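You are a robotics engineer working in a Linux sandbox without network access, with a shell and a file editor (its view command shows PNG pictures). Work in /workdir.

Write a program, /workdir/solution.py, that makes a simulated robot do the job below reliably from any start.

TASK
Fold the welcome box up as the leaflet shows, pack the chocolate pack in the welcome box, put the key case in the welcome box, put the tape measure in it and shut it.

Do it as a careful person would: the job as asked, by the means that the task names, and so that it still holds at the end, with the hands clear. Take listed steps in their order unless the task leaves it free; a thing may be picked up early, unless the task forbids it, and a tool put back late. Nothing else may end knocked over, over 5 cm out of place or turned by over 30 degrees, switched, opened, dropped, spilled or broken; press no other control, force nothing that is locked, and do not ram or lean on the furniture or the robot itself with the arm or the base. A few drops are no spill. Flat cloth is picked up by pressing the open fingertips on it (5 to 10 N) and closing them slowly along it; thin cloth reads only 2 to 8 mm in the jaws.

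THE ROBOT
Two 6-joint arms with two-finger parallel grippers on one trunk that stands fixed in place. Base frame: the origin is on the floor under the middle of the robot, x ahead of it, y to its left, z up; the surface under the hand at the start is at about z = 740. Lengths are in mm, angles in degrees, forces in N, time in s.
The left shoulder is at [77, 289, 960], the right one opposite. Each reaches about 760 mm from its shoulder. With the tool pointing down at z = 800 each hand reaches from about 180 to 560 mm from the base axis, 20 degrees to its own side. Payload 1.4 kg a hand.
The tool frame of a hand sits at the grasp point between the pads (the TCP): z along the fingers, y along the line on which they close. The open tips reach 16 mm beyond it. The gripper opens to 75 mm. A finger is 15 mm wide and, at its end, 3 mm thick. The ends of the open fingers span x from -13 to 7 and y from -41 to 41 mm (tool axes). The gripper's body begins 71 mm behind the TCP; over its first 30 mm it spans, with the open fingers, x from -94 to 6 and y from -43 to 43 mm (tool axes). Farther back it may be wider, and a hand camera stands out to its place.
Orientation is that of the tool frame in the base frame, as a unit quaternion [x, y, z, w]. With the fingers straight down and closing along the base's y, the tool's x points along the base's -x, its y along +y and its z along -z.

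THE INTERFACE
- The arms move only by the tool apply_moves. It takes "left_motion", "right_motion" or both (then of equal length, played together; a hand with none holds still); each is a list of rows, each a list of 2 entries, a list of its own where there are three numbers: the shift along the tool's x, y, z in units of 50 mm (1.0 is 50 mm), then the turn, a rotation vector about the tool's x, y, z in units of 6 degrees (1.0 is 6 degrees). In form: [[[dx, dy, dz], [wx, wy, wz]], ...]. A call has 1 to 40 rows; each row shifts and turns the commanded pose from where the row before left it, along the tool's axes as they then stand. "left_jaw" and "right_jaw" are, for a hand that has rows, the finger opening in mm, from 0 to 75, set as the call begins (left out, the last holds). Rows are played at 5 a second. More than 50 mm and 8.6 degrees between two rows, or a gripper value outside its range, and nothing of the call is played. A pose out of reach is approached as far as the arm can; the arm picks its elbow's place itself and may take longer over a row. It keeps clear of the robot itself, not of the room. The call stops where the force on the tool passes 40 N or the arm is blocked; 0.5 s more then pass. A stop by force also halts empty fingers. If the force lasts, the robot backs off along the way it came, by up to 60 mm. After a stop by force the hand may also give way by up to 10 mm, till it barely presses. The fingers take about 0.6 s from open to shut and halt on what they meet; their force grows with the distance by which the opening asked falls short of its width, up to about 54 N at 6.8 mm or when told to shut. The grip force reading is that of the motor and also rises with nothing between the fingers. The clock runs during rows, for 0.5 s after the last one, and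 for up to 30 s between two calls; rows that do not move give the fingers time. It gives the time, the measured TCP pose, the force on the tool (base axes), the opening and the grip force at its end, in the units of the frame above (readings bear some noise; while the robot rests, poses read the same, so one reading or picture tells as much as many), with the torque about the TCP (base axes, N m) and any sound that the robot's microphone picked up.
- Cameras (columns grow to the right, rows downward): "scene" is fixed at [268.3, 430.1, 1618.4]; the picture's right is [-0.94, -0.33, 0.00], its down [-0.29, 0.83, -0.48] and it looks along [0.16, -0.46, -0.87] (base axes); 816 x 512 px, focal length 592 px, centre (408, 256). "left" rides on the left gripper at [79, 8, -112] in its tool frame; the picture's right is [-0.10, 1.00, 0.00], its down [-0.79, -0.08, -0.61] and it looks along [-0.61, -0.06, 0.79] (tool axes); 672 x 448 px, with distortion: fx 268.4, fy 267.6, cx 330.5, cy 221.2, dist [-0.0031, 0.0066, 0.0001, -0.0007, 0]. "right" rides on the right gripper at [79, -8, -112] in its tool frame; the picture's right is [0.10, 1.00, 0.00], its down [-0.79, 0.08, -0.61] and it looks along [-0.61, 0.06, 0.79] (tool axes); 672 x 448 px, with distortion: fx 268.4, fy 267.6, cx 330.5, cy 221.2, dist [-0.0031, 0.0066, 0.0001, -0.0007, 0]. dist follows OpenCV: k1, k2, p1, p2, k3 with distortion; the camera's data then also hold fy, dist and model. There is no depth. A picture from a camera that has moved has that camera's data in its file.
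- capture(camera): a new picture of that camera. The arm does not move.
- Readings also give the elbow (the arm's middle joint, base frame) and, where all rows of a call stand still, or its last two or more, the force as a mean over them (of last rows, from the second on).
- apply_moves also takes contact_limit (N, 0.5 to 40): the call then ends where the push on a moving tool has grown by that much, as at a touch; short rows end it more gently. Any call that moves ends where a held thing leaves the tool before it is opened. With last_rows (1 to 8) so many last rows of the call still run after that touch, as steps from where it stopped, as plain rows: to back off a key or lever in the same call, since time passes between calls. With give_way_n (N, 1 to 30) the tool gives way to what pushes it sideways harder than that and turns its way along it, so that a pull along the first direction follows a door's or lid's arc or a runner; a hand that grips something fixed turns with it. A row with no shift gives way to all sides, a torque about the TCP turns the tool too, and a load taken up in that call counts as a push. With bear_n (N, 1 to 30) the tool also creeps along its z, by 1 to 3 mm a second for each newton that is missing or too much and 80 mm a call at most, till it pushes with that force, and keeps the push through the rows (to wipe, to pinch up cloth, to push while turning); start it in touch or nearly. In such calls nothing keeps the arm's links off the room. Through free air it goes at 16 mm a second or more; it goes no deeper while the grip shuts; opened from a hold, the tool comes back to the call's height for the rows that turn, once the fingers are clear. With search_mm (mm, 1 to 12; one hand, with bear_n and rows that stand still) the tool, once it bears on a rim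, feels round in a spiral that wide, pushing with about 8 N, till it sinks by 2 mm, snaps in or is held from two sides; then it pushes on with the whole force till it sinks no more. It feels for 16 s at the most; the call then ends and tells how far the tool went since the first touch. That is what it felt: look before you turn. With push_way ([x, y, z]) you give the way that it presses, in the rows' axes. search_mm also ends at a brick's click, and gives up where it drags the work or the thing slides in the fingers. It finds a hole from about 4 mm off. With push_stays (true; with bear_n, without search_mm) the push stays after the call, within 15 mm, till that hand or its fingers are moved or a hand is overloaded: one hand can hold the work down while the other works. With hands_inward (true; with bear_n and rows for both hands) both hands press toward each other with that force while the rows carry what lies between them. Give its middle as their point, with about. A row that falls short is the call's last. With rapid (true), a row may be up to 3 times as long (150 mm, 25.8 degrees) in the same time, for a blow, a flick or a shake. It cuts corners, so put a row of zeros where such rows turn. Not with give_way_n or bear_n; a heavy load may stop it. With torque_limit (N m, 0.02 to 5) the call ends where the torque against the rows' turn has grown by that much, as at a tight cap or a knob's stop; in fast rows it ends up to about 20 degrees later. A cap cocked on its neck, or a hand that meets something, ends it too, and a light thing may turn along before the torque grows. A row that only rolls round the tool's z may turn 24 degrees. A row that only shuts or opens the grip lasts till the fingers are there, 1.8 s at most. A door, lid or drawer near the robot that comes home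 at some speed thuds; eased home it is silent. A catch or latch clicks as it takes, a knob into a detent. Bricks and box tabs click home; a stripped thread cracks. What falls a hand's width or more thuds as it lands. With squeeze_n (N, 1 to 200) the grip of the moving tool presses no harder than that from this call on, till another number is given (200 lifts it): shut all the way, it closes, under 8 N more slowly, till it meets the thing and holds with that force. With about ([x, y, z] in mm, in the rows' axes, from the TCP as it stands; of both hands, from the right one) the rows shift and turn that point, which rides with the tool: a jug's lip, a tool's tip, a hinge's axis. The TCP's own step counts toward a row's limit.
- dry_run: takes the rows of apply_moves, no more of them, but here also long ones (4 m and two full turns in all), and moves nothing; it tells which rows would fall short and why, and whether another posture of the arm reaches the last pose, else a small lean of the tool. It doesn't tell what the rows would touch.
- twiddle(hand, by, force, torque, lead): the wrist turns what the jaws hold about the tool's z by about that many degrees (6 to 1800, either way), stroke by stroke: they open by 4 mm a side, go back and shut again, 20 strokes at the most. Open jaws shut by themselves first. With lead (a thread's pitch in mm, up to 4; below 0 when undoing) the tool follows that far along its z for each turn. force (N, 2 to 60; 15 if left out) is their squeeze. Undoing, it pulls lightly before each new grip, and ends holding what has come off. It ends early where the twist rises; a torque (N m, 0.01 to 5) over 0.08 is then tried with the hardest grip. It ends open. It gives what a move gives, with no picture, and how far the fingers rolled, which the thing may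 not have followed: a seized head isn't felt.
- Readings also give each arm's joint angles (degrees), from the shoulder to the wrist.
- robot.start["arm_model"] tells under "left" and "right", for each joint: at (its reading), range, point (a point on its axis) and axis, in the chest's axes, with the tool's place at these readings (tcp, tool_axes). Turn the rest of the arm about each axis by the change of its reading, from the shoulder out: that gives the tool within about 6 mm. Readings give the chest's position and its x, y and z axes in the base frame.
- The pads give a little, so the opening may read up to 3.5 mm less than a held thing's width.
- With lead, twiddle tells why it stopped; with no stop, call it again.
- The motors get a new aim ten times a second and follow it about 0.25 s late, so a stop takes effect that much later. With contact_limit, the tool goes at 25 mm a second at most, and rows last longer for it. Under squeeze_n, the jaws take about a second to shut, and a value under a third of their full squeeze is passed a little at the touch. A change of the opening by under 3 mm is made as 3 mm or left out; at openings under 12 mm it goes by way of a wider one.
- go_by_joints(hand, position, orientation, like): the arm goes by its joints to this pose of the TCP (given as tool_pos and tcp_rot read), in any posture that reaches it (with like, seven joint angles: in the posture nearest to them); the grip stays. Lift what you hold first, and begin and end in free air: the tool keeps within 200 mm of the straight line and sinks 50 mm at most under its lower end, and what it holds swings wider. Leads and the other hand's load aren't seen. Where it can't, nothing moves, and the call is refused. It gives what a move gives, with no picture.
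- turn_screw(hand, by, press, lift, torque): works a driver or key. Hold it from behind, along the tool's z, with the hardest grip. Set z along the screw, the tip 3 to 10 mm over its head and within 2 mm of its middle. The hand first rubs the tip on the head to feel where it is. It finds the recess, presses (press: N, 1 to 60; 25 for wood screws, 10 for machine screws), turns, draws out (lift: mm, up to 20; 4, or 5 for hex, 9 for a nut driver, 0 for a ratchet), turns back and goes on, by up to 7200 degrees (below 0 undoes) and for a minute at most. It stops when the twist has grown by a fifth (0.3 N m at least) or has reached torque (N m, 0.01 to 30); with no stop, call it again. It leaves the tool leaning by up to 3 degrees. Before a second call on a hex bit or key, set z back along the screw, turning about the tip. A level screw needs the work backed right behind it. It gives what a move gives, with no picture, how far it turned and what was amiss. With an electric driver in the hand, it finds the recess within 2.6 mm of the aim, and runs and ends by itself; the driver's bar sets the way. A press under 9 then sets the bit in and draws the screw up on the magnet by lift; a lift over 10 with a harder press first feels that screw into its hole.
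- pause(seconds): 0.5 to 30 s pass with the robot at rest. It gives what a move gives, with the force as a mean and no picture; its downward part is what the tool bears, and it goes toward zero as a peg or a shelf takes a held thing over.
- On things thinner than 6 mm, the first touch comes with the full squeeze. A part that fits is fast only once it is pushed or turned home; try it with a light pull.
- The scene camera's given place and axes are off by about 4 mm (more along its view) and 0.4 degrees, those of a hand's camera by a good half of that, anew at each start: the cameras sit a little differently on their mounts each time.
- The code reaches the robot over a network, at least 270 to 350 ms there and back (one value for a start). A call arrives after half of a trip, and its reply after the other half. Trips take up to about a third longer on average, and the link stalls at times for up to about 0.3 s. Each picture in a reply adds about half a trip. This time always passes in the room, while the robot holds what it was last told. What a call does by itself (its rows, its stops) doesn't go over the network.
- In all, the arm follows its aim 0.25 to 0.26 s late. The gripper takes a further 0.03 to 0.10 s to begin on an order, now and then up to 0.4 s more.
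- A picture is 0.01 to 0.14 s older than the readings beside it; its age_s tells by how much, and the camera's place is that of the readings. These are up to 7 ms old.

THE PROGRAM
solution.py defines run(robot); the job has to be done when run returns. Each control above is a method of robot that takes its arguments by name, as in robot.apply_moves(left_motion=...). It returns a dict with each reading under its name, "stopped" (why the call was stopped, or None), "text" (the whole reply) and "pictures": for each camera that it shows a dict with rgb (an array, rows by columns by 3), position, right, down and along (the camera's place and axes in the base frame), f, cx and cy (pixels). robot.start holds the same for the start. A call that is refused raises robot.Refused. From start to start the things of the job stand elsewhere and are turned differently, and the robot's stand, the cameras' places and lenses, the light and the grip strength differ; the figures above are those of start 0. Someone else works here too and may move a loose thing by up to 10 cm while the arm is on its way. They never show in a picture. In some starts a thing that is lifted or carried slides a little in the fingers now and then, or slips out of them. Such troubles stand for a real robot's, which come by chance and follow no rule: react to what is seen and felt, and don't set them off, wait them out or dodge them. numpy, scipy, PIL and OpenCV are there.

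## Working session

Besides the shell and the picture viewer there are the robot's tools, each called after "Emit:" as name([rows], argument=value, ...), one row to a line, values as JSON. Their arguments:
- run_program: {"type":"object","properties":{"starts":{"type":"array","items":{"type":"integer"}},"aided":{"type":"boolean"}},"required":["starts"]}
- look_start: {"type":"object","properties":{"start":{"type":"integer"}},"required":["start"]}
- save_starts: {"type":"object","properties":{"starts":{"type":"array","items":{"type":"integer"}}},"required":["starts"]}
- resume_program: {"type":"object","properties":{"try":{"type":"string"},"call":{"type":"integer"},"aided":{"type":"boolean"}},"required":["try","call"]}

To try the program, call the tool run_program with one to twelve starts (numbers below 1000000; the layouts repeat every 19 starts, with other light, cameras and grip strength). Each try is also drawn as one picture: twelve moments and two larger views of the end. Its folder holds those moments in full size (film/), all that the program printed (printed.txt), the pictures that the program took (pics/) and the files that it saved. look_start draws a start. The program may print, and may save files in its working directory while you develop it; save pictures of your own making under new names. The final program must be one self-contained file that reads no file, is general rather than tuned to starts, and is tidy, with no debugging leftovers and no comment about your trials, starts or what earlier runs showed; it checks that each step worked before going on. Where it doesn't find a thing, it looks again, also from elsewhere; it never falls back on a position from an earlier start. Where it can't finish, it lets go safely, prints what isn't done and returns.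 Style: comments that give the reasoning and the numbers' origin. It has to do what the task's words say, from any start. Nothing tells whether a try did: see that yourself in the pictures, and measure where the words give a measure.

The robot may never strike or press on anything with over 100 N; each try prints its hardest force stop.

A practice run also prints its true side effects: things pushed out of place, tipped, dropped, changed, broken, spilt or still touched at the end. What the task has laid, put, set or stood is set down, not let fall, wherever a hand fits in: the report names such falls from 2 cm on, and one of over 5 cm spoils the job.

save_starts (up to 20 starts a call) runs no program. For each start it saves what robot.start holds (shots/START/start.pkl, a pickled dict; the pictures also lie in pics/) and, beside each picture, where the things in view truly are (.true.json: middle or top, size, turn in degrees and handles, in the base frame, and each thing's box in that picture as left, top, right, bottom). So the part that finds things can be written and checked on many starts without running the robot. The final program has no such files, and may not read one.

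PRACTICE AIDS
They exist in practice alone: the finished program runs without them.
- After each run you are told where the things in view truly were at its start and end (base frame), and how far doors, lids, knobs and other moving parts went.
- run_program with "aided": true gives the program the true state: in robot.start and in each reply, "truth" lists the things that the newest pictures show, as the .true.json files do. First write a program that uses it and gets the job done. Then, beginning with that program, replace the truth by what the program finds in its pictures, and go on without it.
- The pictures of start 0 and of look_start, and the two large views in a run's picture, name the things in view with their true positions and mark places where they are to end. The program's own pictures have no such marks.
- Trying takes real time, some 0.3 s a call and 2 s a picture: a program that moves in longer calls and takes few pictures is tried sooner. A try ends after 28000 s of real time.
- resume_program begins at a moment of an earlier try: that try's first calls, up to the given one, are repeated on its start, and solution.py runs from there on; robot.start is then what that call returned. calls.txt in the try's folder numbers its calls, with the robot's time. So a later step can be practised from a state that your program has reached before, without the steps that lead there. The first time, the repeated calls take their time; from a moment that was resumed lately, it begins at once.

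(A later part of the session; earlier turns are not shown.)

```bash
cd /workdir; rm -rf dev/p_098; cp -r dev/p dev/p_098; cat dev/p/10_geom.py dev/p/20_arm.py dev/p/30_blank.py
```

```text
import re

import cv2
import numpy as np
from scipy import ndimage
from scipy.optimize import least_squares
from scipy.spatial.transform import Rotation

HANDS = ("left", "right")
SIDE = {"left": 1, "right": -1}
OTHER = {"left": "right", "right": "left"}
TABLE = 740.0   # height of the table; the calibration ties both arms to this plane
CARD = 2.7      # thickness of the card
TIP = np.array([-0.5, 0.0, 15.5])   # the middle of the shut fingertips' end, in the tool frame
PALM = np.array([6.0, 0.0, -71.0])  # the edge of the gripper's body between the fingers, on the camera's side
UP = np.array([0.0, 0.0, 1.0])


class Snag(Exception):
    """A step went wrong; the hands back off, look and try again."""


class GiveUp(Exception):
    """A step could not be done in several tries."""


# ---------------------------------------------------------------- poses as 4 x 4 matrices

def pose(position=(0, 0, 0), rotation=None):
    T = np.eye(4)
    T[:3, 3] = position
    if rotation is not None:
        T[:3, :3] = rotation
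    return T


def turn(vector):
    """The rotation matrix of a rotation vector in degrees."""
    v = np.radians(np.asarray(vector, float))
    angle = np.sqrt(v @ v)
    if angle < 1e-12:
        return np.eye(3)
    x, y, z = v / angle
    K = np.array([[0, -z, y], [z, 0, -x], [-y, x, 0]])
    return np.eye(3) + np.sin(angle) * K + (1 - np.cos(angle)) * K @ K


def turn_of(R):
    """The rotation vector, in degrees, of a rotation matrix."""
    return np.degrees(cv2.Rodrigues(np.ascontiguousarray(R))[0].ravel()) if np.trace(R) < 2.9 else \
        np.degrees(np.array([R[2, 1] - R[1, 2], R[0, 2] - R[2, 0], R[1, 0] - R[0, 1]]) * (9 - np.trace(R)) / 12)


def inv(T):
    return pose(-T[:3, :3].T @ T[:3, 3], T[:3, :3].T)


def carry(T, points):
    return np.asarray(points, float) @ T[:3, :3].T + T[:3, 3]


def small(six):
    """A pose from three shifts and a rotation vector."""
    return pose(six[:3], turn(six[3:]))


def gap(A, B):
    """B as seen from A, as three shifts and a rotation vector."""
    D = inv(A) @ B
    return np.r_[D[:3, 3], turn_of(D[:3, :3])]


def between(A, B, t):
    return A @ small(t * gap(A, B))


def unit(v):
    v = np.asarray(v, float)
    return v / np.linalg.norm(v)


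def sind(angle):
    return np.sin(np.radians(angle))


def cosd(angle):
    return np.cos(np.radians(angle))


DOWN = np.diag([-1.0, 1.0, -1.0])


def attitude(yaw=0.0, pitch=0.0, roll=0.0):
    """A hand that faces `yaw`, its fingers swung from straight down by `pitch` to its front and `roll` to its left."""
    return turn([0, 0, yaw]) @ turn([roll, 0, 0]) @ turn([0, -pitch, 0]) @ DOWN


# ---------------------------------------------------------------- the arms and their hidden errors

JOINTS = [0, 1, 3, 4, 5, 6]     # the third of the seven listed joints is a fixed dummy
# What a joint lags behind its aim through friction (degrees), as measured in free moves.
JOINT_LAG = np.array([0.08, 0.40, 0.40, 0.28, 0.24, 0.22])
# How far a joint gives per N m (degrees); the readings' torque against the lag shows 80 and 10 N m per radian.
JOINT_GIVE = np.degrees(1 / np.array([80, 80, 80, 10, 10, 10]))
# Spread of an arm's hidden errors: joint zeros, mount of the arm, mount of the hand, sag per N m.
ARM_SPREAD = np.r_[[1.2, 2.5, 2.5, 2.5, 1.5, 2.5], [5] * 3, [0.7] * 3, [2] * 3, [0.5] * 3, [0.01, 0.15, 0.2, 0.6, 0.6, 0.6]]
ARM_STATES = len(ARM_SPREAD)


class Arm:
    """Kinematics of one arm. `errors` turn what the motors read into where the hand truly is."""

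    def __init__(self, model, chest):
        self.zero = np.array(model["at"])[JOINTS]
        self.limits = np.array(model["range"], float)[JOINTS]
        self.limits[2, 0] = 36      # nearer to full stretch than 33 degrees at the elbow, the arm shakes and falls short
        self.points = carry(chest, np.array(model["point"])[JOINTS])
        self.axes = np.array([unit(chest[:3, :3] @ a) for a in np.array(model["axis"])[JOINTS]])
        self.tool = chest @ pose(model["tcp"], Rotation.from_matrix(np.array(model["tool_axes"]).T).as_matrix())

    def forward(self, q):
        """The tool's pose and each joint's point and axis."""
        R, t, points, axes = np.eye(3), np.zeros(3), [], []
        for point, axis, angle in zip(self.points, self.axes, q - self.zero):
            points.append(R @ point + t)
            axes.append(R @ axis)
            step = turn(axis * angle)
            t, R = t + R @ (point - step @ point), R @ step
        return pose(t, R) @ self.tool, np.array(points), np.array(axes)

    def inverse(self, T, q):
        """Joint angles for a pose, starting from q, and their distance from the nearest stop (below 0: out of reach)."""
        q = np.array(q, float)
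        for _ in range(40):
            now, points, axes = self.forward(q)
            miss = np.r_[T[:3, 3] - now[:3, 3], 200 * np.radians(turn_of(T[:3, :3] @ now[:3, :3].T))]
            if miss @ miss < 4e-4:
                return q, min((q - self.limits[:, 0]).min(), (self.limits[:, 1] - q).min())
            J = np.vstack([np.cross(axes, now[:3, 3] - points).T, 200 * axes.T])
            step = np.degrees(np.linalg.solve(J.T @ J + 4 * np.eye(6), J.T @ miss))
            q += step * min(1, 20 / abs(step).max())
            q[5] = (q[5] + 180) % 360 - 180
        return q, -99.0

    def giving(self, q, on_tool=TIP):
        """How far the command must lead each joint (degrees) per newton that a point of the tool pushes along x, y and z."""
        T, points, axes = self.forward(q)
        return JOINT_GIVE[:, None] * np.cross(axes, carry(T, on_tool) - points) / 1000

    def weight(self, q):
        """Rough torque of the arm's own weight at each joint (N m), from guessed link masses."""
        T, p, axes = self.forward(q)
        masses = np.array([0, 1.4, 1.0, 0.45, 0.4, 0.7])
        middles = np.array([p[0], (p[1] + p[2]) / 2, (p[2] + p[3]) / 2, p[4], p[5], 0.8 * p[5] + 0.2 * T[:3, 3]])
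        levers = np.array([masses[i:] @ (middles[i:] - p[i]) for i in range(6)])
        return (np.cross(levers, [0, 0, -9.81e-3]) * axes).sum(1)

    def mount(self, errors):
        return pose(self.points[0]) @ small(errors[6:12]) @ pose(-self.points[0])

    def true_pose(self, q, errors, weight=None):
        weight = self.weight(q) if weight is None else weight
        return self.mount(errors) @ self.forward(q + errors[:6] + errors[18:] * weight)[0] @ small(errors[12:18])

    def aim(self, T, q, errors):
        """The motor angles that truly bring the hand to T, and their distance from the stops."""
        bent, reach = self.inverse(inv(self.mount(errors)) @ T @ inv(small(errors[12:18])), q + errors[:6])
        q = bent - errors[:6]
        q = q - errors[18:] * self.weight(q)
        return q, -99.0 if reach == -99.0 else min((q - self.limits[:, 0]).min(), (self.limits[:, 1] - q).min())


class Belief:
    """A Kalman filter over both arms' hidden errors, the scene camera's error and the box's place."""

    PART = {"left": slice(0, ARM_STATES), "right": slice(ARM_STATES, 2 * ARM_STATES),
            "scene": slice(2 * ARM_STATES, 2 * ARM_STATES + 6), "box": slice(2 * ARM_STATES + 6, 2 * ARM_STATES + 9)}

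    def __init__(self):
        spread = np.r_[ARM_SPREAD, ARM_SPREAD, [4, 4, 6, 0.4, 0.4, 0.4], [30, 30, 10]]
        self.mean = np.zeros(len(spread))
        self.cov = np.diag(spread ** 2)

    def box(self, mean=None):
        """The box's frame: origin on the table under the middle of its floor, x to its back wall, y to its left."""
        x, y, yaw = (self.mean if mean is None else mean)[self.PART["box"]]
        return pose([x, y, TABLE], turn([0, 0, yaw]))

    def box_moved(self, shift, angle, to=None):
        """Forget the box's place by so many mm and degrees; `to` is where it is thought to be now."""
        part = self.PART["box"]
        self.cov[part, part] += np.diag([shift, shift, angle]) ** 2.0
        if to is not None:
            self.mean[part] = to

    def box_seen(self, place, cov):
        part = self.PART["box"]
        self.cov[part, :], self.cov[:, part] = 0, 0
        self.mean[part], self.cov[part, part] = place, cov

    def linear(self, predict, parts):
        """A predicted pose and how it changes with the states of the named parts."""
        T = predict(self.mean)
        H = np.zeros((6, len(self.mean)))
        for part in parts:
            for i in range(self.PART[part].start, self.PART[part].stop):
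                nudged = self.mean.copy()
                nudged[i] += 0.05
                H[:, i] = gap(T, predict(nudged)) / 0.05
        return T, H

    def learn(self, H, prior, change, posterior):
        """Take over a fit that moved a predicted pose by `change` and shrank its covariance to `posterior`."""
        gain = self.cov @ H.T @ np.linalg.inv(prior)
        self.mean = self.mean + gain @ change
        self.cov = self.cov - gain @ (prior - posterior) @ gain.T
        self.cov = (self.cov + self.cov.T) / 2


# ---------------------------------------------------------------- the box's panels

# Each panel of the blank: its parent, a point and the direction of its crease (turning about it folds the panel up),
# and its outline, all in the box's frame with the blank flat. Measured from rectified pictures and fitted to 0.3 mm.
# An outline point marked True begins a cut edge that shows against the table.
def _left_panels():
    return {
        "front ear": ("front", (0, 100), (1, 0), [(-62.5, 100, False), (-62.5, 154.7, True), (-110, 154.7, True),
                                                  (-122.7, 131, True), (-125.9, 100, False)]),
        "back ear": ("back", (0, 100), (1, 0), [(125.9, 100, True), (122.7, 131, True), (110, 154.7, True),
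                                                (62.5, 154.7, False), (62.5, 100, False)]),
        "outer": ("floor", (0, 103), (1, 0), [(60, 103, False), (60, 157, True), (60, 172.5, False), (-60, 172.5, True),
                                              (-60, 157, False), (-60, 103, False)]),
        "top": ("outer", (0, 172.5), (1, 0), [(56, 172.5, False), (56, 179.2, False), (-56, 179.2, False),
                                              (-56, 172.5, False)]),
        "inner": ("top", (0, 179.2), (1, 0), [(55.6, 179.2, True), (53, 245.5, True), (42, 245.5, False), (20, 245.5, True),
                                              (-20, 245.5, False), (-42, 245.5, True), (-53, 245.5, True),
                                              (-55.6, 179.2, False)]),
        "wing": ("lid", (0, 92.5), (1, 0), [(235.3, 92.5, True), (214.4, 152.1, True), (177.4, 152.1, True),
                                            (166, 143.4, True), (155, 134.6, True), (140.2, 119, True), (132.5, 104, False),
                                            (131, 92.5, False)]),
    }


PANELS = {
    "floor": (None, None, None, [(59.3, -103, False), (59.3, 103, False), (-59.3, 103, False), (-59.3, -103, False)]),
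    "front": ("floor", (-59.3, 0), (0, 1), [(-59.3, -100, False), (-59.3, 100, False), (-127.5, 100, True), (-127.5, 11, False),
                                            (-118, 5, False), (-118, -5, False), (-127.5, -11, True), (-127.5, -100, False)]),
    "back": ("floor", (59.3, 0), (0, -1), [(127.8, -100, False), (127.8, 100, False), (59.3, 100, False), (59.3, -100, False)]),
    "lid": ("back", (127.8, 0), (0, -1), [(241.5, -92.5, False), (241.5, 92.5, False), (127.8, 92.5, False),
                                          (127.8, -92.5, False)]),
    "tuck": ("lid", (241.5, 0), (0, -1), [(241.5, -87.6, True), (282.4, -87.6, True), (291, -86, True), (298, -81.4, True),
                                          (302.7, -74.4, True), (304.5, -66, True), (304.5, 66, True), (302.7, 74.4, True),
                                          (298, 81.4, True), (291, 86, True), (282.4, 87.6, True), (241.5, 87.6, False)]),
}
for _name, (_parent, _point, _axis, _line) in _left_panels().items():
    _own = _parent in ("outer", "top")
    PANELS["left " + _name] = ("left " * _own + _parent, _point, _axis, _line)
    # Mirrored and run through backwards, so that every outline goes anticlockwise.
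    PANELS["right " + _name] = ("right " * _own + _parent, (0, -_point[1]), (-1, 0),
                                [(x, -y, _line[i - 1][2]) for i, (x, y, _) in reversed(list(enumerate(_line)))])
CREASES = [name for name in PANELS if name != "floor"]
HALF_DEPTH, HALF_WIDTH, WALL = 59.3, 103.0, 68.5     # from the floor's middle to its creases; the walls' height
LID, TUCK = 113.7, 63.0                              # from crease to crease or end
SIDE_FLAP = 142.5                                    # outer wall, top and inner wall together


def panel_poses(angles):
    """Where each panel lies in the box's frame when the creases stand at `angles` (degrees, 0 if not named)."""
    poses = {}
    for name, (parent, point, axis, _) in PANELS.items():
        if parent is None:
            poses[name] = np.eye(4)
        else:
            hinge = np.array([*point, CARD / 2])
            R = turn(np.array([*axis, 0.0]) * angles.get(name, 0.0))
            poses[name] = poses[parent] @ pose(hinge - R @ hinge, R)
    return poses


def edge_points(names, step=5.0, every=False):
    """Points on the panels' cut edges (on all edges with `every`), the outward direction at each and its panel."""
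    points, outward, owners = [], [], []
    for name in names:
        line = PANELS[name][3]
        for a, b in zip(line, line[1:] + line[:1]):
            if a[2] or every:
                along = np.array([b[0] - a[0], b[1] - a[1], 0.0])
                count = max(1, int(np.linalg.norm(along) / step))
                for t in (np.arange(count) + 0.5) / count:
                    points.append(np.array([a[0], a[1], CARD]) + t * along)
                    outward.append(unit([along[1], -along[0], 0]))
                    owners.append(name)
    return np.array(points), np.array(outward), np.array(owners)
```

```bash
cd /workdir; cat dev/p/40_vision.py dev/p/45_fingers.py dev/p/48_things.py dev/p/60_survey.py
```

```text
# ---------------------------------------------------------------- pictures

# The hand cameras' nominal mounts in the tool frame (shift and rotation vector, from the pictures' data).
CAMERA_MOUNT = {"left": small([79.3, 7.9, -112.7, -28.43, -31.38, 91.74]),
                "right": small([79.6, -7.7, -111.9, -30.55, -27.76, 81.08])}
# Straight stretches of an open finger's outline as its own camera sees it (tool frame; mean fit over 38 pictures).
FINGER_OUTLINE = [((5.2, 40.5, 15.8), (5.2, 45.4, -10.6)), ((5.2, 45.2, -10.6), (5.2, 60.6, -47.2)),
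                  ((-9.2, 37.5, 11.8), (-32.1, 37.5, -22.2)), ((5.2, 38.0, 15.1), (5.2, 40.0, 15.1))]


class Picture:
    """A picture with its lens. Points go in and out in the camera's frame (x right, y down, z along)."""

    def __init__(self, name, data):
        self.name = name
        self.rgb = cv2.GaussianBlur(np.asarray(data["rgb"], np.float32), (0, 0), 0.7)
        axes = Rotation.from_matrix(np.c_[data["right"], data["down"], data["along"]]).as_matrix()
        self.given = pose(data["position"], axes)
        self.focal = np.array([data["f"], data.get("fy", data["f"])])
        self.centre = np.array([data["cx"], data["cy"]]) - 0.5     # to the middles of the pixels
        self.lens = data.get("dist", [0] * 5)
        self.bright = self.rgb.sum(2) + 30
        self.tint = self.rgb[..., 2] - self.rgb[..., 0]            # blue less red: high on the card, low on the table
        self.blue = self.tint / self.bright

    def _distort(self, xy):
        k1, k2, p1, p2, _ = self.lens
        x, y = xy[..., 0], xy[..., 1]
        r2 = np.minimum(x * x + y * y, 4)
        radial = 1 + k1 * r2 + k2 * r2 * r2
        return np.stack([x * radial + 2 * p1 * x * y + p2 * (r2 + 2 * x * x),
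                         y * radial + p1 * (r2 + 2 * y * y) + 2 * p2 * x * y], -1)

    def pixels(self, points):
        return self.centre + self.focal * self._distort(points[..., :2] / np.maximum(points[..., 2:], 1e-3))

    def rays(self, pixels):
        seen = (np.asarray(pixels, float) - self.centre) / self.focal
        xy = seen
        for _ in range(4):
            xy = xy + seen - self._distort(xy)
        return np.concatenate([xy, np.ones_like(xy[..., :1])], -1)

    def sample(self, layer, pixels):
        pixels = np.clip(pixels, -9, 9999).astype(np.float32)
        return cv2.remap(layer, pixels[..., 0], pixels[..., 1], cv2.INTER_LINEAR, borderValue=(np.nan,) * 3)

    def from_above(self, camera, layer, height, xs, ys):
        """A layer of the picture drawn on the level plane at `height`, one row for each x and one column for each y."""
        grid = np.stack(np.broadcast_arrays(xs[:, None], ys[None, :], height), -1)
        return self.sample(layer, self.pixels(carry(inv(camera), grid)))


def find_card_edges(picture, at, across, reach):
    """Along each line through `at`, the offset in pixels of the sharpest step from blue card to table, or NaN."""
    offsets = np.arange(-reach - 4, reach + 4.1, 0.5)
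    lines = at[:, None] + offsets[None, :, None] * across[:, None]
    tint, blue, bright = (picture.sample(layer, lines) for layer in (picture.tint, picture.blue, picture.bright))
    fits = (blue[:, 2:-14] > 0.12) & (blue[:, 16:] < 0.03) & (bright[:, 16:] > 1.1 * bright[:, 2:-14])
    step = np.nan_to_num(np.where(fits, tint[:, 7:-9] - tint[:, 9:-7], 0))
    best, rows = step.argmax(1), np.arange(len(step))
    k = np.clip(best, 1, step.shape[1] - 2)
    before, peak, after = step[rows, k - 1], step[rows, k], step[rows, k + 1]
    fine = np.clip((before - after) / (2 * (before - 2 * peak + after) - 1e-9), -0.5, 0.5)
    return np.where((peak > 5) & (best == k), offsets[8:-8][k] + 0.5 * fine, np.nan)


def fit_flat_edges(picture, predicted, prior, points, outward):
    """Fit the camera's pose in the box's frame to edge points of the card.

    Gives the change from the predicted pose, its covariance and the number of points that fit."""
    whiten = np.linalg.inv(np.linalg.cholesky(prior))
    along = np.cross([0, 0, 1], outward)
    change, cov = np.zeros(6), prior

    def pixels(change, places):
        return picture.pixels(carry(inv(predicted @ small(change)), places))

    doubt = np.sqrt(np.diag(prior)[:3].max()) + 5 * np.sqrt(np.diag(prior)[3:].max())
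    for reach in [r for r in (45, 25, 12) if r < 4 * doubt + 9] + [6, 3, 3]:
        at = pixels(change, points)
        tangent = pixels(change, points + along) - at
        across = tangent[:, ::-1] * [1, -1] / (np.linalg.norm(tangent, axis=1, keepdims=True) + 1e-9)
        across *= np.sign(((pixels(change, points + outward) - at) * across).sum(1))[:, None]
        found = find_card_edges(picture, at, across, reach)
        good = np.isfinite(found)
        if good.sum() < 12:
            return np.zeros(6), prior, 0
        goal = (at * across).sum(1)[good] + found[good]

        def misses(change):
            return (pixels(change, points[good]) * across[good]).sum(1) - goal

        # Iteratively reweighted least squares; neighbouring points err alike, so each counts as 1.2 px of noise.
        for _ in range(5):
            miss = misses(change)
            J = np.stack([misses(change + 0.01 * e) - miss for e in np.eye(6)], 1) / 0.01
            weight = 1 / (1 + (miss / max(0.5, reach / 4, 1.5 * np.median(abs(miss)))) ** 2) / max(1.2, reach / 3) ** 2
            cov = np.linalg.inv(J.T @ (weight[:, None] * J) + whiten.T @ whiten)
            change = change - cov @ (J.T @ (weight * miss) + whiten.T @ whiten @ change)
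    return change, cov, int((abs(misses(change)) < 1.0).sum())


def find_blank(picture, camera):
    """The flat blank's place (x, y, yaw) in a scene picture, by matching its shape at every turn, and the match's worth."""
    cell = 4.0
    xs, ys = np.arange(-250, 1100, cell), np.arange(-800, 800, cell)
    blue = picture.from_above(camera, picture.blue, TABLE + CARD, xs, ys)
    bright = picture.from_above(camera, picture.bright, TABLE + CARD, xs, ys)
    # Card counts for, bare table against; the grey arms and what is out of view say nothing.
    evidence = np.where(blue > 0.15, 1.0, np.where((blue < -0.025) & (bright > 150), -1.0, 0.0)).astype(np.float32)
    half = 86
    best = (-np.inf, None)
    for yaw in range(-180, 180, 3):
        shape = np.zeros((2 * half + 1,) * 2, np.uint8)
        for _, _, _, line in PANELS.values():
            corners = np.array([p[:2] for p in line]) @ turn([0, 0, yaw])[:2, :2].T
            cv2.fillPoly(shape, [np.round(corners[:, ::-1] / cell + half).astype(np.int32)], 1)
        rim = cv2.dilate(shape, np.ones((9, 9))) - shape
        score = cv2.matchTemplate(evidence, shape.astype(np.float32) - rim, cv2.TM_CCORR) / shape.sum()
        row, column = np.unravel_index(score.argmax(), score.shape)
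        if score[row, column] > best[0]:
            best = (score[row, column], np.array([xs[row + half], ys[column + half], yaw], float))
    return best[1], best[0]


def fit_fingers(picture):
    """How far a hand's camera sits from its nominal mount, from the outline of its open fingers; None if unclear."""
    mount = CAMERA_MOUNT[picture.name]
    ends = np.array([np.array([a, b]) * [1, side, 1] for a, b in FINGER_OUTLINE for side in (1, -1)])
    shares = np.linspace(0.15, 0.85, 8)[:, None, None]
    points = (ends[:, 0] + shares * (ends[:, 1] - ends[:, 0])).reshape(-1, 3)
    ahead = (ends[:, 0] + (shares + 0.05) * (ends[:, 1] - ends[:, 0])).reshape(-1, 3)

    def pixels(shift, places=points):
        return picture.pixels(carry(inv(pose(shift) @ mount), places))

    tangent = pixels(np.zeros(3), ahead) - pixels(np.zeros(3))
    across = tangent[:, ::-1] * [1, -1] / np.linalg.norm(tangent, axis=1, keepdims=True)
    offsets = np.arange(-32, 32.1, 0.25)
    colours = picture.sample(picture.rgb, pixels(np.zeros(3))[:, None] + offsets[None, :, None] * across[:, None])
    sharp = np.linalg.norm(np.gradient(colours, axis=1), axis=2)
    sharp /= sharp.max(1, keepdims=True) + 2
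    # Search the mount's tolerance for the shift that lays the most outline on sharp edges: coarse, then fine.
    shift, rows = np.zeros(3), np.arange(len(points))
    for step in (1.0, 0.25, 0.06):
        grid = np.stack(np.meshgrid(*[np.arange(-7, 8) * step] * 3), -1).reshape(-1, 3)
        base = ((pixels(shift) - pixels(np.zeros(3))) * across).sum(1)
        J = np.stack([((pixels(shift + e) - pixels(shift)) * across).sum(1) for e in np.eye(3)])
        index = np.clip(np.round((base + grid @ J + 32) * 4).astype(int), 0, len(offsets) - 1)
        score = ndimage.gaussian_filter1d(sharp, 4 * step + 1, axis=1)[rows, index].mean(1)
        shift = shift + grid[score.argmax()]
    return shift if score.max() > 0.45 else None


# ---------------------------------------------------------------- seeing the things to be packed

# Length, width and the squeeze that holds each without harm (N), in the order in which they are packed.
ITEMS = {"chocolate pack": (110, 50, 8), "key case": (95, 48, 14), "tape measure": (52, 52, 14)}
THICKNESS = 16.0
# Red, brown and yellow as ranges of hue (degrees) and least chroma, in a picture balanced so that the table is grey.
# Glare leaves a hue as it is. Shadows are yellowish, with a chroma of up to 0.15; the tape measure has about 0.6.
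COLOURS = {"chocolate pack": (-22, 13, 0.125), "key case": (15, 54, 0.125), "tape measure": (58, 100, 0.22)}


def item_corners(name, place, heights=(0,)):
    length, width = ITEMS[name][:2]
    outline = np.array([[1, 1], [-1, 1], [-1, -1], [1, -1]]) * [length / 2, width / 2]
    if length == width:     # the tape measure's corners are round
        outline = np.array([corner * cut for corner in outline for cut in ((1, 0.68), (0.68, 1))])
    return carry(box_at(place), [[x, y, z] for z in heights for x, y in outline])


def item_evidence(picture, camera, name):
    """1 where a pixel has the thing's colour, -1 where it is bare table, 0 where it is dark or blue and could hide it."""
    ground = picture.from_above(camera, picture.rgb, TABLE, np.arange(280, 680, 6.0), np.arange(-600, 600, 6.0)).reshape(-1, 3)
    ground = ground[(ground[:, 0] > ground[:, 2] + 8) & (ground[:, 0] > 70)]
    table = np.median(ground, 0) if len(ground) > 20 else np.array([165.0, 150, 125])
    r, g, b = np.moveaxis(picture.rgb / table, 2, 0)
    hue, chroma = np.degrees(np.arctan2(g - b, r - g)), np.hypot(r - g, g - b) / (r + 0.15)
    low, high, least = COLOURS[name]
    bare = (r > 0.45) & (picture.blue < 0.1)
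    return np.where((hue > low) & (hue < high) & (chroma > least), 1.0, -1.0 * bare).astype(np.float32)


def silhouette(picture, camera, corners, shape, corner=(0, 0), scale=1):
    """The convex outline of some points as a mask that begins at the pixel `corner`."""
    mask = np.zeros(shape, np.uint8)
    pixels = (picture.pixels(carry(inv(camera), corners)) - corner + 0.5) * scale - 0.5
    cv2.fillConvexPoly(mask, cv2.convexHull(np.clip(8 * pixels, -1e5, 1e5).astype(np.int32)), 1, shift=3)
    return mask > 0


def locate_item(picture, camera, name):
    """A thing's place on the table and how well its outline fits there (1 at best), or None and 0."""
    evidence = item_evidence(picture, camera, name)
    count, labels, stats, middles = cv2.connectedComponentsWithStats(cv2.morphologyEx((evidence > 0).astype(np.uint8), cv2.MORPH_OPEN, np.ones((3, 3))))
    best = (None, 0.0)
    for blob in range(1, count):
        ray = camera[:3, :3] @ picture.rays(middles[blob])
        middle = camera[:3, 3] + ray * (TABLE + THICKNESS / 2 - camera[2, 3]) / min(ray[2], -0.05)
        if not (150 < middle[0] < 850 and abs(middle[1]) < 750):
            continue
        pixels = picture.pixels(carry(inv(camera), item_corners(name, [*middle[:2], 0], (0, THICKNESS))))
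        area = cv2.contourArea(cv2.convexHull(pixels.astype(np.float32)))
        if not 0.3 * area < stats[blob, cv2.CC_STAT_AREA] < 2.2 * area:
            continue
        # Work on a window round the blob, enlarged so that small outlines are drawn finely enough.
        half, scale = int(np.ptp(pixels, axis=0).max()) + 4, int(np.clip(np.sqrt(9000 / area), 1, 4))
        corner = np.round(middles[blob]).astype(int) - half
        window = np.pad(evidence, half + 1)[corner[1] + half + 1:, corner[0] + half + 1:][:2 * half, :2 * half]
        window = cv2.resize(window, None, fx=scale, fy=scale)

        def outline(place):
            return silhouette(picture, camera, item_corners(name, place, (0, THICKNESS)), window.shape, corner, scale)

        def worth(place):
            # Print on the thing looks like table, so table counts against it only half.
            inside = window[outline(place)]
            return inside.clip(0).sum() + 0.5 * inside.clip(None, 0).sum()

        place = max((np.array([*middle[:2], yaw]) for yaw in range(0, 180, 15)), key=worth)
        for step in (8, 8, 8, 4, 4, 4, 2, 2, 1, 1, 0.5):
            place = max([place] + [place + sign * step * e for e in np.eye(3) for sign in (1, -1)], key=worth)
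        mask = outline(place)
        rim = (cv2.dilate(mask.astype(np.uint8), np.ones((2 * int(half * scale / 8) + 1,) * 2)) > 0) & ~mask
        fit = (window[mask].clip(0).sum() - window[rim].clip(0).sum()) / max(mask.sum(), 1)
        if fit > best[1]:
            best = (place, fit)
    return best


# ---------------------------------------------------------------- finding the blank and calibrating on it

PARK = {h: tip_at([270, 400 * SIDE[h], 930], attitude(-20 * SIDE[h])) for h in HANDS}


def view_of(target, rotation, height):
    """The tool pose from which the hand's camera sees `target` above the fingers, the tips `height` over the table."""
    line = rotation @ unit([-0.33, 0, 0.95])
    lens = rotation @ (np.array([79.0, 0, -112]) - TIP)
    rise = TABLE + height + lens[2] - target[2]
    return tip_at(np.asarray(target) + line * rise / line[2] - lens, rotation)


def locate_blank(rig):
    """Find the flat blank with the hands parked; should the scene camera not show it, by a hand's camera."""
    for name in ("scene", *HANDS):
        stops = dict(PARK)
        if name in HANDS:
            stops[name] = rig.eased(name, view_of([440, 0, TABLE], attitude(-45 * SIDE[name], 10), 260))
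        rig.travel(stops)
        view = rig.view(name)
        place, worth = find_blank(view.picture, view.camera)
        log('blank', place, worth)  # dev
        rig.belief.box_seen(place, np.diag([30.0, 30, 10]) ** 2)
        if worth > 0.4 and rig.sight_blank(view.picture):
            return
    raise GiveUp("finding the flat box")


def calibrate(rig, hand):
    """Picture the blank from postures like those of the work, to learn this arm's hidden errors."""
    side, sighted = SIDE[hand], 0
    # The point looked at in the box's frame, the tips' height, and the hand's yaw, pitch and roll.
    views = [((30, 20), 170, -45, 0, 0), ((20, 60), 110, -10, 0, -30), ((0, 60), 90, -95, 5, 0), ((-40, -40), 80, -60, 10, 25),
             ((60, -60), 90, -40, 25, -20), ((80, 80), 70, -20, 25, 0), ((-30, 130), 60, -70, -10, -15), ((0, 130), 70, 15, 5, -40)]
    for number, ((u, v), height, yaw, pitch, roll) in enumerate(views * 2):
        if number >= len(views) and sighted >= 6:
            break
        target = carry(rig.belief.box(), [u, side * v, 0])
        poses = (view_of(target, attitude(side * yaw, pitch + extra, side * roll), height) for extra in (0, 10, 20, 30))
        T = next((T for T in poses if rig.reach(hand, [between(rig.goal[hand], T, t) for t in (0.3, 0.6, 1)]) > 5), None)
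        if T is None:
            continue
        # The open fingers show how the camera sits on its mount; shut, they hide less.
        mounted = rig.camera[hand] is not CAMERA_MOUNT[hand]
        rig.move({hand: T}, 160, jaws={hand: 0 if mounted else 75}, wait=2)
        picture = rig.look(hand)
        shift = None if mounted else fit_fingers(picture)
        if shift is not None:
            log(hand, 'camera shift', shift)  # dev
            rig.camera[hand] = pose(shift) @ CAMERA_MOUNT[hand]
        if rig.sight_blank(picture):
            sighted += 1
        else:
            locate_blank(rig)       # someone may have moved it
    rig.move({hand: PARK[hand]}, 180)
    if sighted < 4:
        raise GiveUp(f"calibrating the {hand} arm")


def survey(rig):
    locate_blank(rig)
    for hand in HANDS:
        calibrate(rig, hand)
```

```bash
cd /workdir; cat dev/p/47_fit.py dev/p/70_slide.py dev/p/75_across.py
```

```text
# ---------------------------------------------------------------- fitting the half folded box to pictures

def _panel_map():
    """The flat blank drawn at 1 mm a cell, each panel with its number."""
    labels = np.full((640, 640), -1, np.int8)
    for number, (*_, line) in enumerate(PANELS.values()):
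        cv2.fillPoly(labels, [np.round(np.array([p[1::-1] for p in line]) + 320).astype(np.int32)], number)
    return labels


PANEL_MAP = _panel_map()
PANEL_CORNERS = [np.array([[*p[:2], CARD / 2] for p in line]) for *_, line in PANELS.values()]
RIM, RIM_OUTWARD, RIM_NAME = edge_points(PANELS, 7, True)
RIM[:, 2] = CARD / 2


def _beyond(point, panel):
    """The panel on the other side of an edge point; at a cut edge, its own."""
    for name, (parent, hinge, axis, _) in PANELS.items():
        if parent and panel in (name, parent) and abs((point[:2] - hinge) @ axis[::-1]) < 0.1:
            return parent if panel == name else name
    return panel


RIM_PANEL = np.array([list(PANELS).index(name) for name in RIM_NAME])
RIM_BEYOND = np.array([list(PANELS).index(_beyond(*pair)) for pair in zip(RIM, RIM_NAME)])
RIM_CUT = RIM_PANEL == RIM_BEYOND
RIM_ON_FLAP = np.isin(RIM_NAME, ["tuck", "left wing", "right wing"])


def first_hit(frames, rays):
    """How far along each ray from the camera the nearest panel lies, in units of the ray; `frames` are the panels' poses."""
    eyes = -np.einsum("pij,pi->pj", frames[:, :3, :3], frames[:, :3, 3])[:, None]
    rays = rays @ frames[:, :3, :3]
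    t = (CARD / 2 - eyes[..., 2]) / (rays[..., 2] + 1e-9)
    cells = np.clip(eyes[..., :2] + t[..., None] * rays[..., :2] + 320.5, 0, 639).astype(int)
    return np.where((PANEL_MAP[cells[..., 0], cells[..., 1]] == np.arange(len(frames))[:, None]) & (t > 0), t, np.inf).min(0)


class View:
    """One picture of the box. Card is blue on both faces and tan where it is cut, so blueness drops across the
    box's outline and dips along every cut edge that faces the camera."""

    def __init__(self, picture, camera, mount=None):
        self.picture, self.camera = picture, camera
        hidden = np.zeros(picture.blue.shape, np.uint8)
        if mount is not None:
            # The camera's own open fingers and the plate that bears them.
            fingers = [[(x, side * y, z) for z, x0, y1 in ((16, -8, 41), (-11, -27, 46), (-47, -54, 61), (-66, -68, 63))
                        for x in (x0, 5.5) for y in (37, y1)] for side in (1, -1)]
            for part in fingers + [[(x, y, z) for x in (-96, 7) for y in (-66, 66) for z in (-101, -62)]]:
                cv2.fillConvexPoly(hidden, cv2.convexHull(picture.pixels(carry(inv(mount), part)).astype(np.int32)), 1)
        self.clear = 1.0 - cv2.dilate(hidden, np.ones((9, 9))).astype(np.float32)
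        self.card = (np.clip((picture.blue - 0.14) / 0.06, -1, 1) * self.clear)[::2, ::2]

    def cover(self, frames):
        """Blue less other pixels under the box's outline."""
        shape = np.zeros(self.card.shape, np.uint8)
        for frame, corners in zip(frames, PANEL_CORNERS):
            cv2.fillPoly(shape, [np.clip(4 * self.picture.pixels(carry(frame, corners)), -3e4, 3e4).astype(np.int32)], 1, shift=3)
        return 4 * self.card[shape > 0].sum()

    def edges(self, frames, reach, wanted):
        """The `wanted` edge points that should show: panel, place on it, pixel, direction across, evidence at each offset."""
        picture, F = self.picture, frames[RIM_PANEL]
        points, outward, normal = (np.einsum("nij,nj->ni", F[:, :3, :3], v) for v in (RIM, RIM_OUTWARD, np.tile(UP, (len(RIM), 1))))
        points += F[:, :3, 3]
        at, sight = picture.pixels(points), points / np.linalg.norm(points, axis=1, keepdims=True)
        tangent = picture.pixels(points + np.cross(normal, outward)) - at
        across = tangent[:, ::-1] * [1, -1] / (np.linalg.norm(tangent, axis=1, keepdims=True) + 1e-9)
        across *= np.sign(((picture.pixels(points + outward) - at) * across).sum(1))[:, None]
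        shown = wanted & (picture.sample(self.clear, at[:, None])[:, 0] > 0.5) & (first_hit(frames, points - 2 * sight) > 1)
        outline = np.isinf(first_hit(frames, picture.rays(at + 3 * across)))
        facing = RIM_CUT & ((outward * sight).sum(1) < -0.3)
        # Where a panel is seen edge on, its cut edge covers the outline.
        shown &= (abs((normal * sight).sum(1)) > 0.1) & (abs((frames[RIM_BEYOND, :3, 2] * sight).sum(1)) > 0.1)
        use = np.flatnonzero(shown & (outline | facing) & (np.linalg.norm(tangent, axis=1) * points[:, 2] > 0.3 * picture.focal[0]))
        # On the outline the blue ends at the edge of the face that is seen; a crease bulges by about a millimetre.
        local = RIM - outline[:, None] * (CARD / 2 * np.sign((normal * sight).sum(1))[:, None] * UP - ~RIM_CUT[:, None] * RIM_OUTWARD)
        at = picture.pixels(np.einsum("nij,nj->ni", F[use, :3, :3], local[use]) + F[use, :3, 3])
        lines = at[:, None] + np.arange(-reach - 2.5, reach + 2.6, 0.5)[:, None] * across[use, None]
        if not len(use):
            return use, local[use], at, at, np.zeros((0, 4 * reach + 1))
        blue, tint = (np.nan_to_num(picture.sample(layer, lines)) for layer in (picture.blue, picture.tint))
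        step = np.minimum(blue[:, :-10] - np.maximum(blue[:, 10:], 0), 0.2) / 0.2 * (blue[:, 10:] < 0.16) \
            * np.clip((tint[:, 4:-6] - tint[:, 6:-4]) / (tint[:, :-10] - tint[:, 10:] + 6).clip(6) / 0.4, 0, 2)
        dip = (np.minimum(blue[:, :-10], blue[:, 10:]) - blue[:, 5:-5]) / 0.12
        evidence = np.where(outline[use, None], step, dip) * (blue[:, :-10] > 0.14)
        return RIM_PANEL[use], local[use], at, across[use], np.maximum(evidence, 0)


# The angles that each kind of crease can have come to rest at.
CREASE_RANGE = {"front": (-6, 102), "back": (-6, 102), "lid": (-42, 96), "tuck": (-24, 102), "ear": (-36, 120),
                "outer": (0, 96), "inner": (-12, 108), "wing": (-18, 108)}


class BoxFit:
    """The box's place and crease angles that best explain some views.

    The state is x, y and yaw, the creases, and six small errors for each view's camera. `fixed` names creases that
    cannot move, `covered` panels that lie between others."""

    def __init__(self, views, place, angles, place_spread, fixed, covered):
        self.views, self.free = views, [name for name in CREASES if name not in fixed]
        self.bare = ~np.isin(RIM_NAME, covered)
        for hand in HANDS:
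            for wall, u in (("front", -61), ("back", 61)):
                if angles[f"{hand} {wall} ear"] < 40:       # the slit between an ear and a side wall is too narrow to show
                    self.bare &= (abs(RIM[:, 0] - u) > 2) | (abs(RIM[:, 1] - 128 * SIDE[hand]) > 28)
        self.expected = np.r_[place, [angles[name] for name in CREASES], np.zeros(6 * len(views))]
        self.spread = np.r_[place_spread, [0.3 if name in fixed else 8 for name in CREASES], np.tile([1.0] * 3 + [0.2] * 3, len(views))]
        self.state = self.expected.copy()

    def angles(self, state):
        return dict(zip(CREASES, state[3:]))

    def wanted(self, state):
        """The edge points to look for. A shut lid's flaps lie close behind the walls."""
        return self.bare & ~RIM_ON_FLAP if self.angles(state)["lid"] > 75 else self.bare

    def frames(self, state):
        poses = box_at(state[:3]) @ np.array(list(panel_poses(self.angles(state)).values()))
        return [inv(view.camera @ small(error)) @ poses for view, error in zip(self.views, state[3 + len(CREASES):].reshape(-1, 6))]

    def worth(self, state, reach):
        """A log likelihood of sorts; with no `reach` (pixels) from the outline's area alone."""
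        total = -2 * np.log1p(((state - self.expected) / self.spread) ** 2 / 3).sum()
        for view, frames in zip(self.views, self.frames(state)):
            total += view.cover(frames) / 40
            if reach:
                evidence = view.edges(frames, reach, self.wanted(state))[4]
                total += (np.minimum(evidence, 1) * (1 - 0.5 * np.linspace(-1, 1, evidence.shape[1]) ** 2)).max(1).sum() - 0.35 * len(evidence)
        return total

    def choose(self, states, reach):
        states = [self.state, *states]
        self.state = states[np.argmax([self.worth(state, reach) for state in states])]

    def climb(self):
        """Pattern search for the box's place on the outline's area."""
        steps = np.eye(3, len(self.state)) * [[1], [1], [0.5]]
        for size in (12, 6, 3):
            for _ in range(12):
                before = self.state
                self.choose([before + sign * size * step for step in steps for sign in (1, -1)], 0)
                if self.state is before:
                    break

    def cast_about(self):
        """Look for the box's place far from where it was expected."""
        grid = np.stack(np.meshgrid([-70, -35, 0, 35, 70], [-70, -35, 0, 35, 70], np.arange(-90, 91, 15)), -1).reshape(-1, 3)
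        self.choose(self.state + grid @ np.eye(3, len(self.state)), 0)
        self.climb()

    def with_creases(self, angles):
        state = self.state.copy()
        for name, angle in angles.items():
            state[3 + CREASES.index(name)] = angle
            if name.endswith("inner"):      # the narrow top between the two side walls cannot be told from the inner one
                state[2 + CREASES.index(name)] = angle
        return state

    def sweep(self, name):
        """Try a crease at every angle: first together with the one that it carries, by area; then alone, by its edges."""
        def values(name, step):
            low, high = CREASE_RANGE[name.split()[-1]]
            return np.arange(low, high + 1, step)

        child = {"back": "lid", "lid": "tuck"}.get(name, name.replace("outer", "inner"))
        if child != name and child in self.free:
            self.choose([self.with_creases({name: a, child: b}) for a in values(name, 8) for b in values(child, 12)], 0)
        self.choose([self.with_creases({name: a}) for a in values(name, 6)], 4)

    def refine(self, reaches):
        """Gauss-Newton on the edge points. Notes the share of them that fit, and whether any panel's mostly do not."""
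        for reach in reaches:
            found = []
            for view, frames in zip(self.views, self.frames(self.state)):
                panels, local, at, across, evidence = view.edges(frames, reach, self.wanted(self.state))
                offsets = np.linspace(-reach, reach, evidence.shape[1])
                near = (evidence * (1 - 0.5 * (offsets / reach) ** 2)).argmax(1)
                peak = evidence * (abs(offsets - offsets[near, None]) < 1.1)
                offset = (peak ** 2 @ offsets) / ((peak ** 2).sum(1) + 1e-9)
                found.append((panels, local, across, (at * across).sum(1) + offset, peak.max(1) > 0.4))
            good = np.concatenate([f[4] for f in found])

            def misses(state):
                return np.concatenate([
                    (view.picture.pixels(np.einsum("nij,nj->ni", F[panels, :3, :3], local) + F[panels, :3, 3]) * across).sum(1) - goal
                    for view, F, (panels, local, across, goal, _) in zip(self.views, self.frames(state), found)])[good]

            miss = misses(self.state)
            J = np.stack([misses(self.state + 0.01 * e) - miss for e in np.eye(len(self.state))], 1) / 0.01
            change = np.zeros(len(self.state))
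            for _ in range(5):
                weight = 1 / (1 + ((miss + J @ change) / (reach / 4)) ** 2) / max(1, reach / 3) ** 2
                off = self.state + change - self.expected
                pull = 1 / (self.spread ** 2 + off ** 2 / 3)
                self.cov = np.linalg.inv(J.T @ (weight[:, None] * J) + np.diag(pull))
                change -= self.cov @ (J.T @ (weight * (miss + J @ change)) + pull * off)
            self.state = self.state + change
        good[good] = abs(miss + J @ change) < 1.2
        panels = np.concatenate([f[0] for f in found])
        shown, fitting = (np.bincount(p, minlength=len(PANELS)) for p in (panels, panels[good]))
        self.share = good.sum() / max(len(good), 150)
        self.table = {n: (int(a), int(b)) for n, a, b in zip(PANELS, fitting, shown) if a < 0.75 * b}  # dev
        self.sound = self.share > 0.85 and (fitting >= 0.6 * shown - 2).all()

    def follow(self):
        """Fit from the expected state. Tells whether that explains the views and pins down every crease that shows."""
        self.climb()
        self.refine([10, 6, 4, 3, 3])
        spread = dict(zip(CREASES, np.sqrt(np.diag(self.cov))[3:]))
        return self.sound and all(spread[name] < 2.0 for name in ("front", "back", "lid"))

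    def search(self, earlier):
        """While there is doubt, try all angles and places, from the expected state and from the `earlier` angles."""
        results = [self.state]
        for angles, wide in ((self.angles(self.expected), False), (earlier, False), (self.angles(self.expected), True), (earlier, True)):
            if self.sound or wide and self.share > 0.7:
                break
            self.state = np.r_[self.expected[:3], [angles[name] for name in CREASES], self.expected[3 + len(CREASES):]]
            self.cast_about() if wide else self.climb()
            for _ in range(2):
                for name in self.free:
                    if not name.endswith("top"):
                        self.sweep(name)
                self.climb()
                self.refine([10, 6, 4, 3])
                results.append(self.state)
                if self.sound:
                    break
            self.choose(results, 3)
            self.refine([3])


# ---------------------------------------------------------------- sliding the blank about

def resting(point, rotation, opening=0.0):
    """The tool pose whose lowest fingertip corner is at the height of `point`, the tips' middle right above it."""
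    T = tip_at(point, rotation)
    T[2, 3] += 5.5 * abs(rotation[2, 0]) + (3 + opening / 2) * abs(rotation[2, 1])
    return T


def needed_pitch(hand, point):
    """Straight down, a hand reaches 480 mm from its shoulder; leaning gains 4 mm a degree. This keeps 50 mm in hand."""
    return max(0.0, (np.hypot(point[0] - 60, point[1] - 300 * SIDE[hand]) - 430) / 4)


def swing_places(start, goal):
    """The blank's way from one place to another. It turns before it goes farther out, to keep its lid off the leaflet."""
    return [start + [t * t, t, t] * (goal - start) for t in np.linspace(0, 1, 13)]


def swing_blank(rig, goal):
    """Turn and shift the flat blank between two fingertips that stand in opposite corners of its outline."""
    start = place_of(rig.belief.box())
    way = np.sign(goal[2])
    near = "left" if way > 0 else "right"

    def through(*stations):
        paths = {hand: [] for hand in HANDS}
        for place, inward, height in stations:
            for hand in HANDS:
                corner = np.array([way * (65.0 - 0.4 * inward), 159.0 - inward, 0]) * SIDE[hand]
                point = carry(box_at(place), corner + [0, 0, height])
                paths[hand].append(resting(point, attitude(-60 * way if hand == near else 0, needed_pitch(hand, point))))
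        return paths

    rig.travel(through((start, -14, 50)), jaws=dict.fromkeys(HANDS, 0))
    rig.move(through((start, -14, 8)))
    rig.settle(*HANDS)
    # The card is 2.7 mm thick, so the tips must stay right on the table: 3 N hold them there, once they have landed softly.
    rig.move(through((start, -14, 0)), 12, push=dict.fromkeys(HANDS, -UP))
    rig.move(through((start, -14, 0), (start, 8, 0)), 40, push=dict.fromkeys(HANDS, [-3 * UP] * 2))
    state(rig, 'in')  # dev
    rig.move(through(*[(place, 8, 0) for place in swing_places(start, goal)[1:]]), 90)
    line = rig.tip("left") - rig.tip("right")
    place = np.r_[(rig.tip("left") + rig.tip("right"))[:2] / 2,
                  np.degrees(np.arctan2(line[1], line[0]) - np.arctan2(159, way * 65))]
    rig.belief.box_moved(4, 2, place)
    state(rig, 'there')  # dev
    rig.move(through((place, -10, 2), (place, -10, 70)), 100, push=dict.fromkeys(HANDS, np.zeros((2, 3))))


def shift_box(rig, goal):
    """Slide the box toward `goal` by its front wall, as far as a wrist can turn in one go."""
    start, front = place_of(rig.belief.box()), rig.angles["front"]

    def grip(hand, yaw, share, rise=0.0):
        # The fingers lie along the wall, 18 mm below its top and beside the notch in its middle.
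        B = box_at(start + share * (goal - start))
        point = [-HALF_DEPTH - (50 + rise) * cosd(front), 30 * SIDE[hand], (50 + rise) * sind(front)]
        return B @ tip_at(point, turn([0, front - 90, 0]) @ attitude(yaw, 12 * (yaw * SIDE[hand] < 0)))

    def span(hand, yaw):
        rooms = [rig.posture(hand, grip(hand, yaw, share, rise))[1] for share in np.linspace(0, 1, 11) for rise in (0, 45)]
        return np.sum(np.minimum.accumulate(rooms)[1::2] > 6) - 1

    hands = HANDS if abs(start[2]) < 25 else ["left" if start[2] < 0 else "right"]
    hand, yaw = max([(h, y * SIDE[h]) for h in hands for y in (-90, 90)], key=lambda choice: span(*choice))
    share = span(hand, yaw) / 10
    if share <= 0:
        raise Snag("the front wall is out of reach")
    rig.travel({hand: [grip(hand, yaw, 0, 60)]}, jaws={hand: 44})
    rig.move({hand: grip(hand, yaw, 0)}, 100)
    rig.move({}, jaws={hand: 0}, wait=3)
    state(rig, 'pinch %.1f' % rig.width(hand), [hand])  # dev
    if rig.width(hand) < 1:
        raise Snag("the fingers missed the front wall")
    rig.move({hand: [grip(hand, yaw, t * share) for t in np.linspace(0, 1, 7)[1:]]}, 120)
    rig.belief.box_moved(5, 4, start + share * (goal - start))
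    rig.move({}, jaws={hand: 30}, wait=2)
    rig.move({hand: rig.eased(hand, grip(hand, yaw, share, 60))})


# ---------------------------------------------------------------- folding about a crease that lies on the table

PINCH = 22.0     # how far the fingers reach over a flap's end to hold it


class Across:
    """The upright plane across a crease. w runs outward on the side of `hand`, z up; the jaws close within the plane."""

    def __init__(self, rig, hand, outward, along=0.0):
        box = rig.belief.box()
        self.hand, self.side = hand, SIDE[hand]
        self.out = box[:3, :3] @ np.array([*outward, 0.0])
        self.origin = box[:3, 3] + along * np.cross(self.out, UP) * self.side
        self.yaw = np.degrees(np.arctan2(self.out[1], self.out[0])) - 90 * self.side

    def at(self, w, z, elevation, pitch=0.0, outer=0.0):
        """The hand comes in from outside at `elevation`; the point `outer` mm toward its outer finger is at (w, z)."""
        return tip_at(self.origin + self.force(w, z), attitude(self.yaw, pitch, self.side * (elevation - 90)),
                      TIP + [0, self.side * outer, 0])

    def force(self, w, z):
        return w * self.out + z * UP

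    def polar(self, hinge, radius, angle, elevation, pitch=0.0):
        return self.at(hinge + radius * cosd(angle), CARD / 2 + radius * sind(angle), elevation, pitch)

    def arc(self, hinge, stations, moment, pitch=0.0, pull=0.0, behind=4.0):
        """Poses and pushes that swing a panel through stations of (angle, radius, elevation), the tips `behind` it."""
        poses, pushes = [], []
        for first, last in zip(stations, stations[1:]):
            count = int(np.ceil(max(abs(last[0] - first[0]) / 8, abs(last[1] - first[1]) / 40, 1)))
            for angle, radius, elevation in np.linspace(first, last, count + 1)[1:]:
                c, s = cosd(angle), sind(angle)
                poses.append(self.at(hinge + radius * c + behind * s, CARD / 2 + radius * s - behind * c, elevation, pitch))
                press = moment * min(1, angle / 18) / radius
                pushes.append(self.force(pull * c - press * s, pull * s + press * c))
        return poses, pushes


def lift_edge(rig, plane, hinge, length, thrust, top):
    """Bend a flat flap up by `top` degrees, so that it keeps a gap for a finger.

    One finger stands on the table and thrusts against the flap's cut edge; friction then lifts the edge with it."""
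    hand, half = plane.hand, 17.0
    edge = hinge + length

    def on_edge(angle):
        return plane.at(hinge + (length - angle / 10) * cosd(angle), length * sind(angle), 82 - angle / 2, 0, half)

    def push(angle):
        lift = 300 / length * min(1, angle / 16)      # an unbroken crease takes about 300 N mm
        return plane.force(-thrust * cosd(angle) - lift * sind(angle), lift * cosd(angle) - thrust * sind(angle))

    rig.travel({hand: plane.at(edge + 14, 50, 84, 0, half)}, jaws={hand: 2 * half})
    rig.move({hand: plane.at(edge + 12, 8, 84, 0, half)})
    rig.settle(hand)
    rig.move({hand: [plane.at(edge + 8, -1, 82, 0, half), plane.at(edge - 3, -1, 82, 0, half)]}, 30)
    rig.move({hand: on_edge(0)}, push={hand: plane.force(-thrust, -0.5)})
    state(rig, 'thrust', [hand])  # dev
    angles = np.linspace(0, top, 7)[1:]
    rig.move({hand: [on_edge(a) for a in angles]}, 60, push={hand: [push(a) for a in angles]})
    state(rig, 'lifted', [hand])  # dev
    rig.wait(3)
    rig.move({hand: plane.at(edge + 20, length * sind(top), 60, 6, half)}, 100, push={hand: np.zeros(3)})
    state(rig, 'let go', [hand])  # dev


def pinch_edge(rig, plane, hinge, length):
    """Scoop up a flap whose edge stands off the table; gives the angle at which it is held."""
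    hand, half, edge = plane.hand, 27.0, hinge + length
    rig.travel({hand: plane.at(edge + 24, 25, 45, 12, half + 3)}, 140, jaws={hand: 2 * half})
    rig.move({hand: [plane.at(edge + 14, 2, 40, 12, half + 3), plane.at(edge - 14, 2, 38, 12, half + 3),
                     plane.at(edge - 16, 12, 35, 12, half + 3)]}, 70)
    state(rig, 'under', [hand])  # dev
    angle = np.degrees(np.arcsin(33 / (length - PINCH)))
    rig.move({hand: plane.polar(hinge, length - PINCH, angle, 33, 12)}, 40, jaws={hand: 0}, wait=4)
    return angle


def take_flap(rig, plane, hinge, length, last, thrust, top):
    """Pinch the free end of the row of panels that ends with `last`. Gives its radius and angle about the hinge."""
    hand = plane.hand
    outward = rig.belief.box()[:3, :3].T @ plane.out
    P = panel_poses(rig.angles)[last]
    end, along = carry(P, (hinge + length - PINCH) * outward + CARD / 2 * UP), P[:3, :3] @ outward
    radius = np.hypot(end @ outward - hinge, end[2])
    angle = np.degrees(np.arctan2(end[2], end @ outward - hinge))
    if end[2] > 36:
        slope = max(33, np.degrees(np.arctan2(along[2], along @ outward)))
        T = plane.polar(hinge, radius, angle, min(slope, 85), 12)
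        rig.travel({hand: rig.eased(hand, T @ pose([0, 0, -60]))}, jaws={hand: 64})
        rig.move({hand: T}, 80)
        rig.move({}, jaws={hand: 0}, wait=4)
    else:
        radius = length - PINCH
        for attempt in range(3):
            if attempt or end[2] < 12:
                lift_edge(rig, plane, hinge, length, thrust + attempt, top + 3 * attempt)
            angle = pinch_edge(rig, plane, hinge, length)
            state(rig, 'pinch %.1f' % rig.width(hand), [hand])  # dev
            if rig.width(hand) > 1:
                break
    if rig.width(hand) < 1:
        raise Snag("the fingers missed the flap")
    return radius, angle


def swing_flap(rig, plane, hinge, radius, angles, moment=0.0):
    """Swing a pinched flap through these angles. The hand lies along it, but no flatter than the table lets it."""
    stations = [(a, radius, np.interp(a, [10, 35, 60, 88, 100], [33, 37, 58, 82, 88])) for a in angles]
    poses, pushes = plane.arc(hinge, stations, moment, 12, 3 * (moment > 0), 0)
    rig.move({plane.hand: poses}, 120, push={plane.hand: pushes})
```

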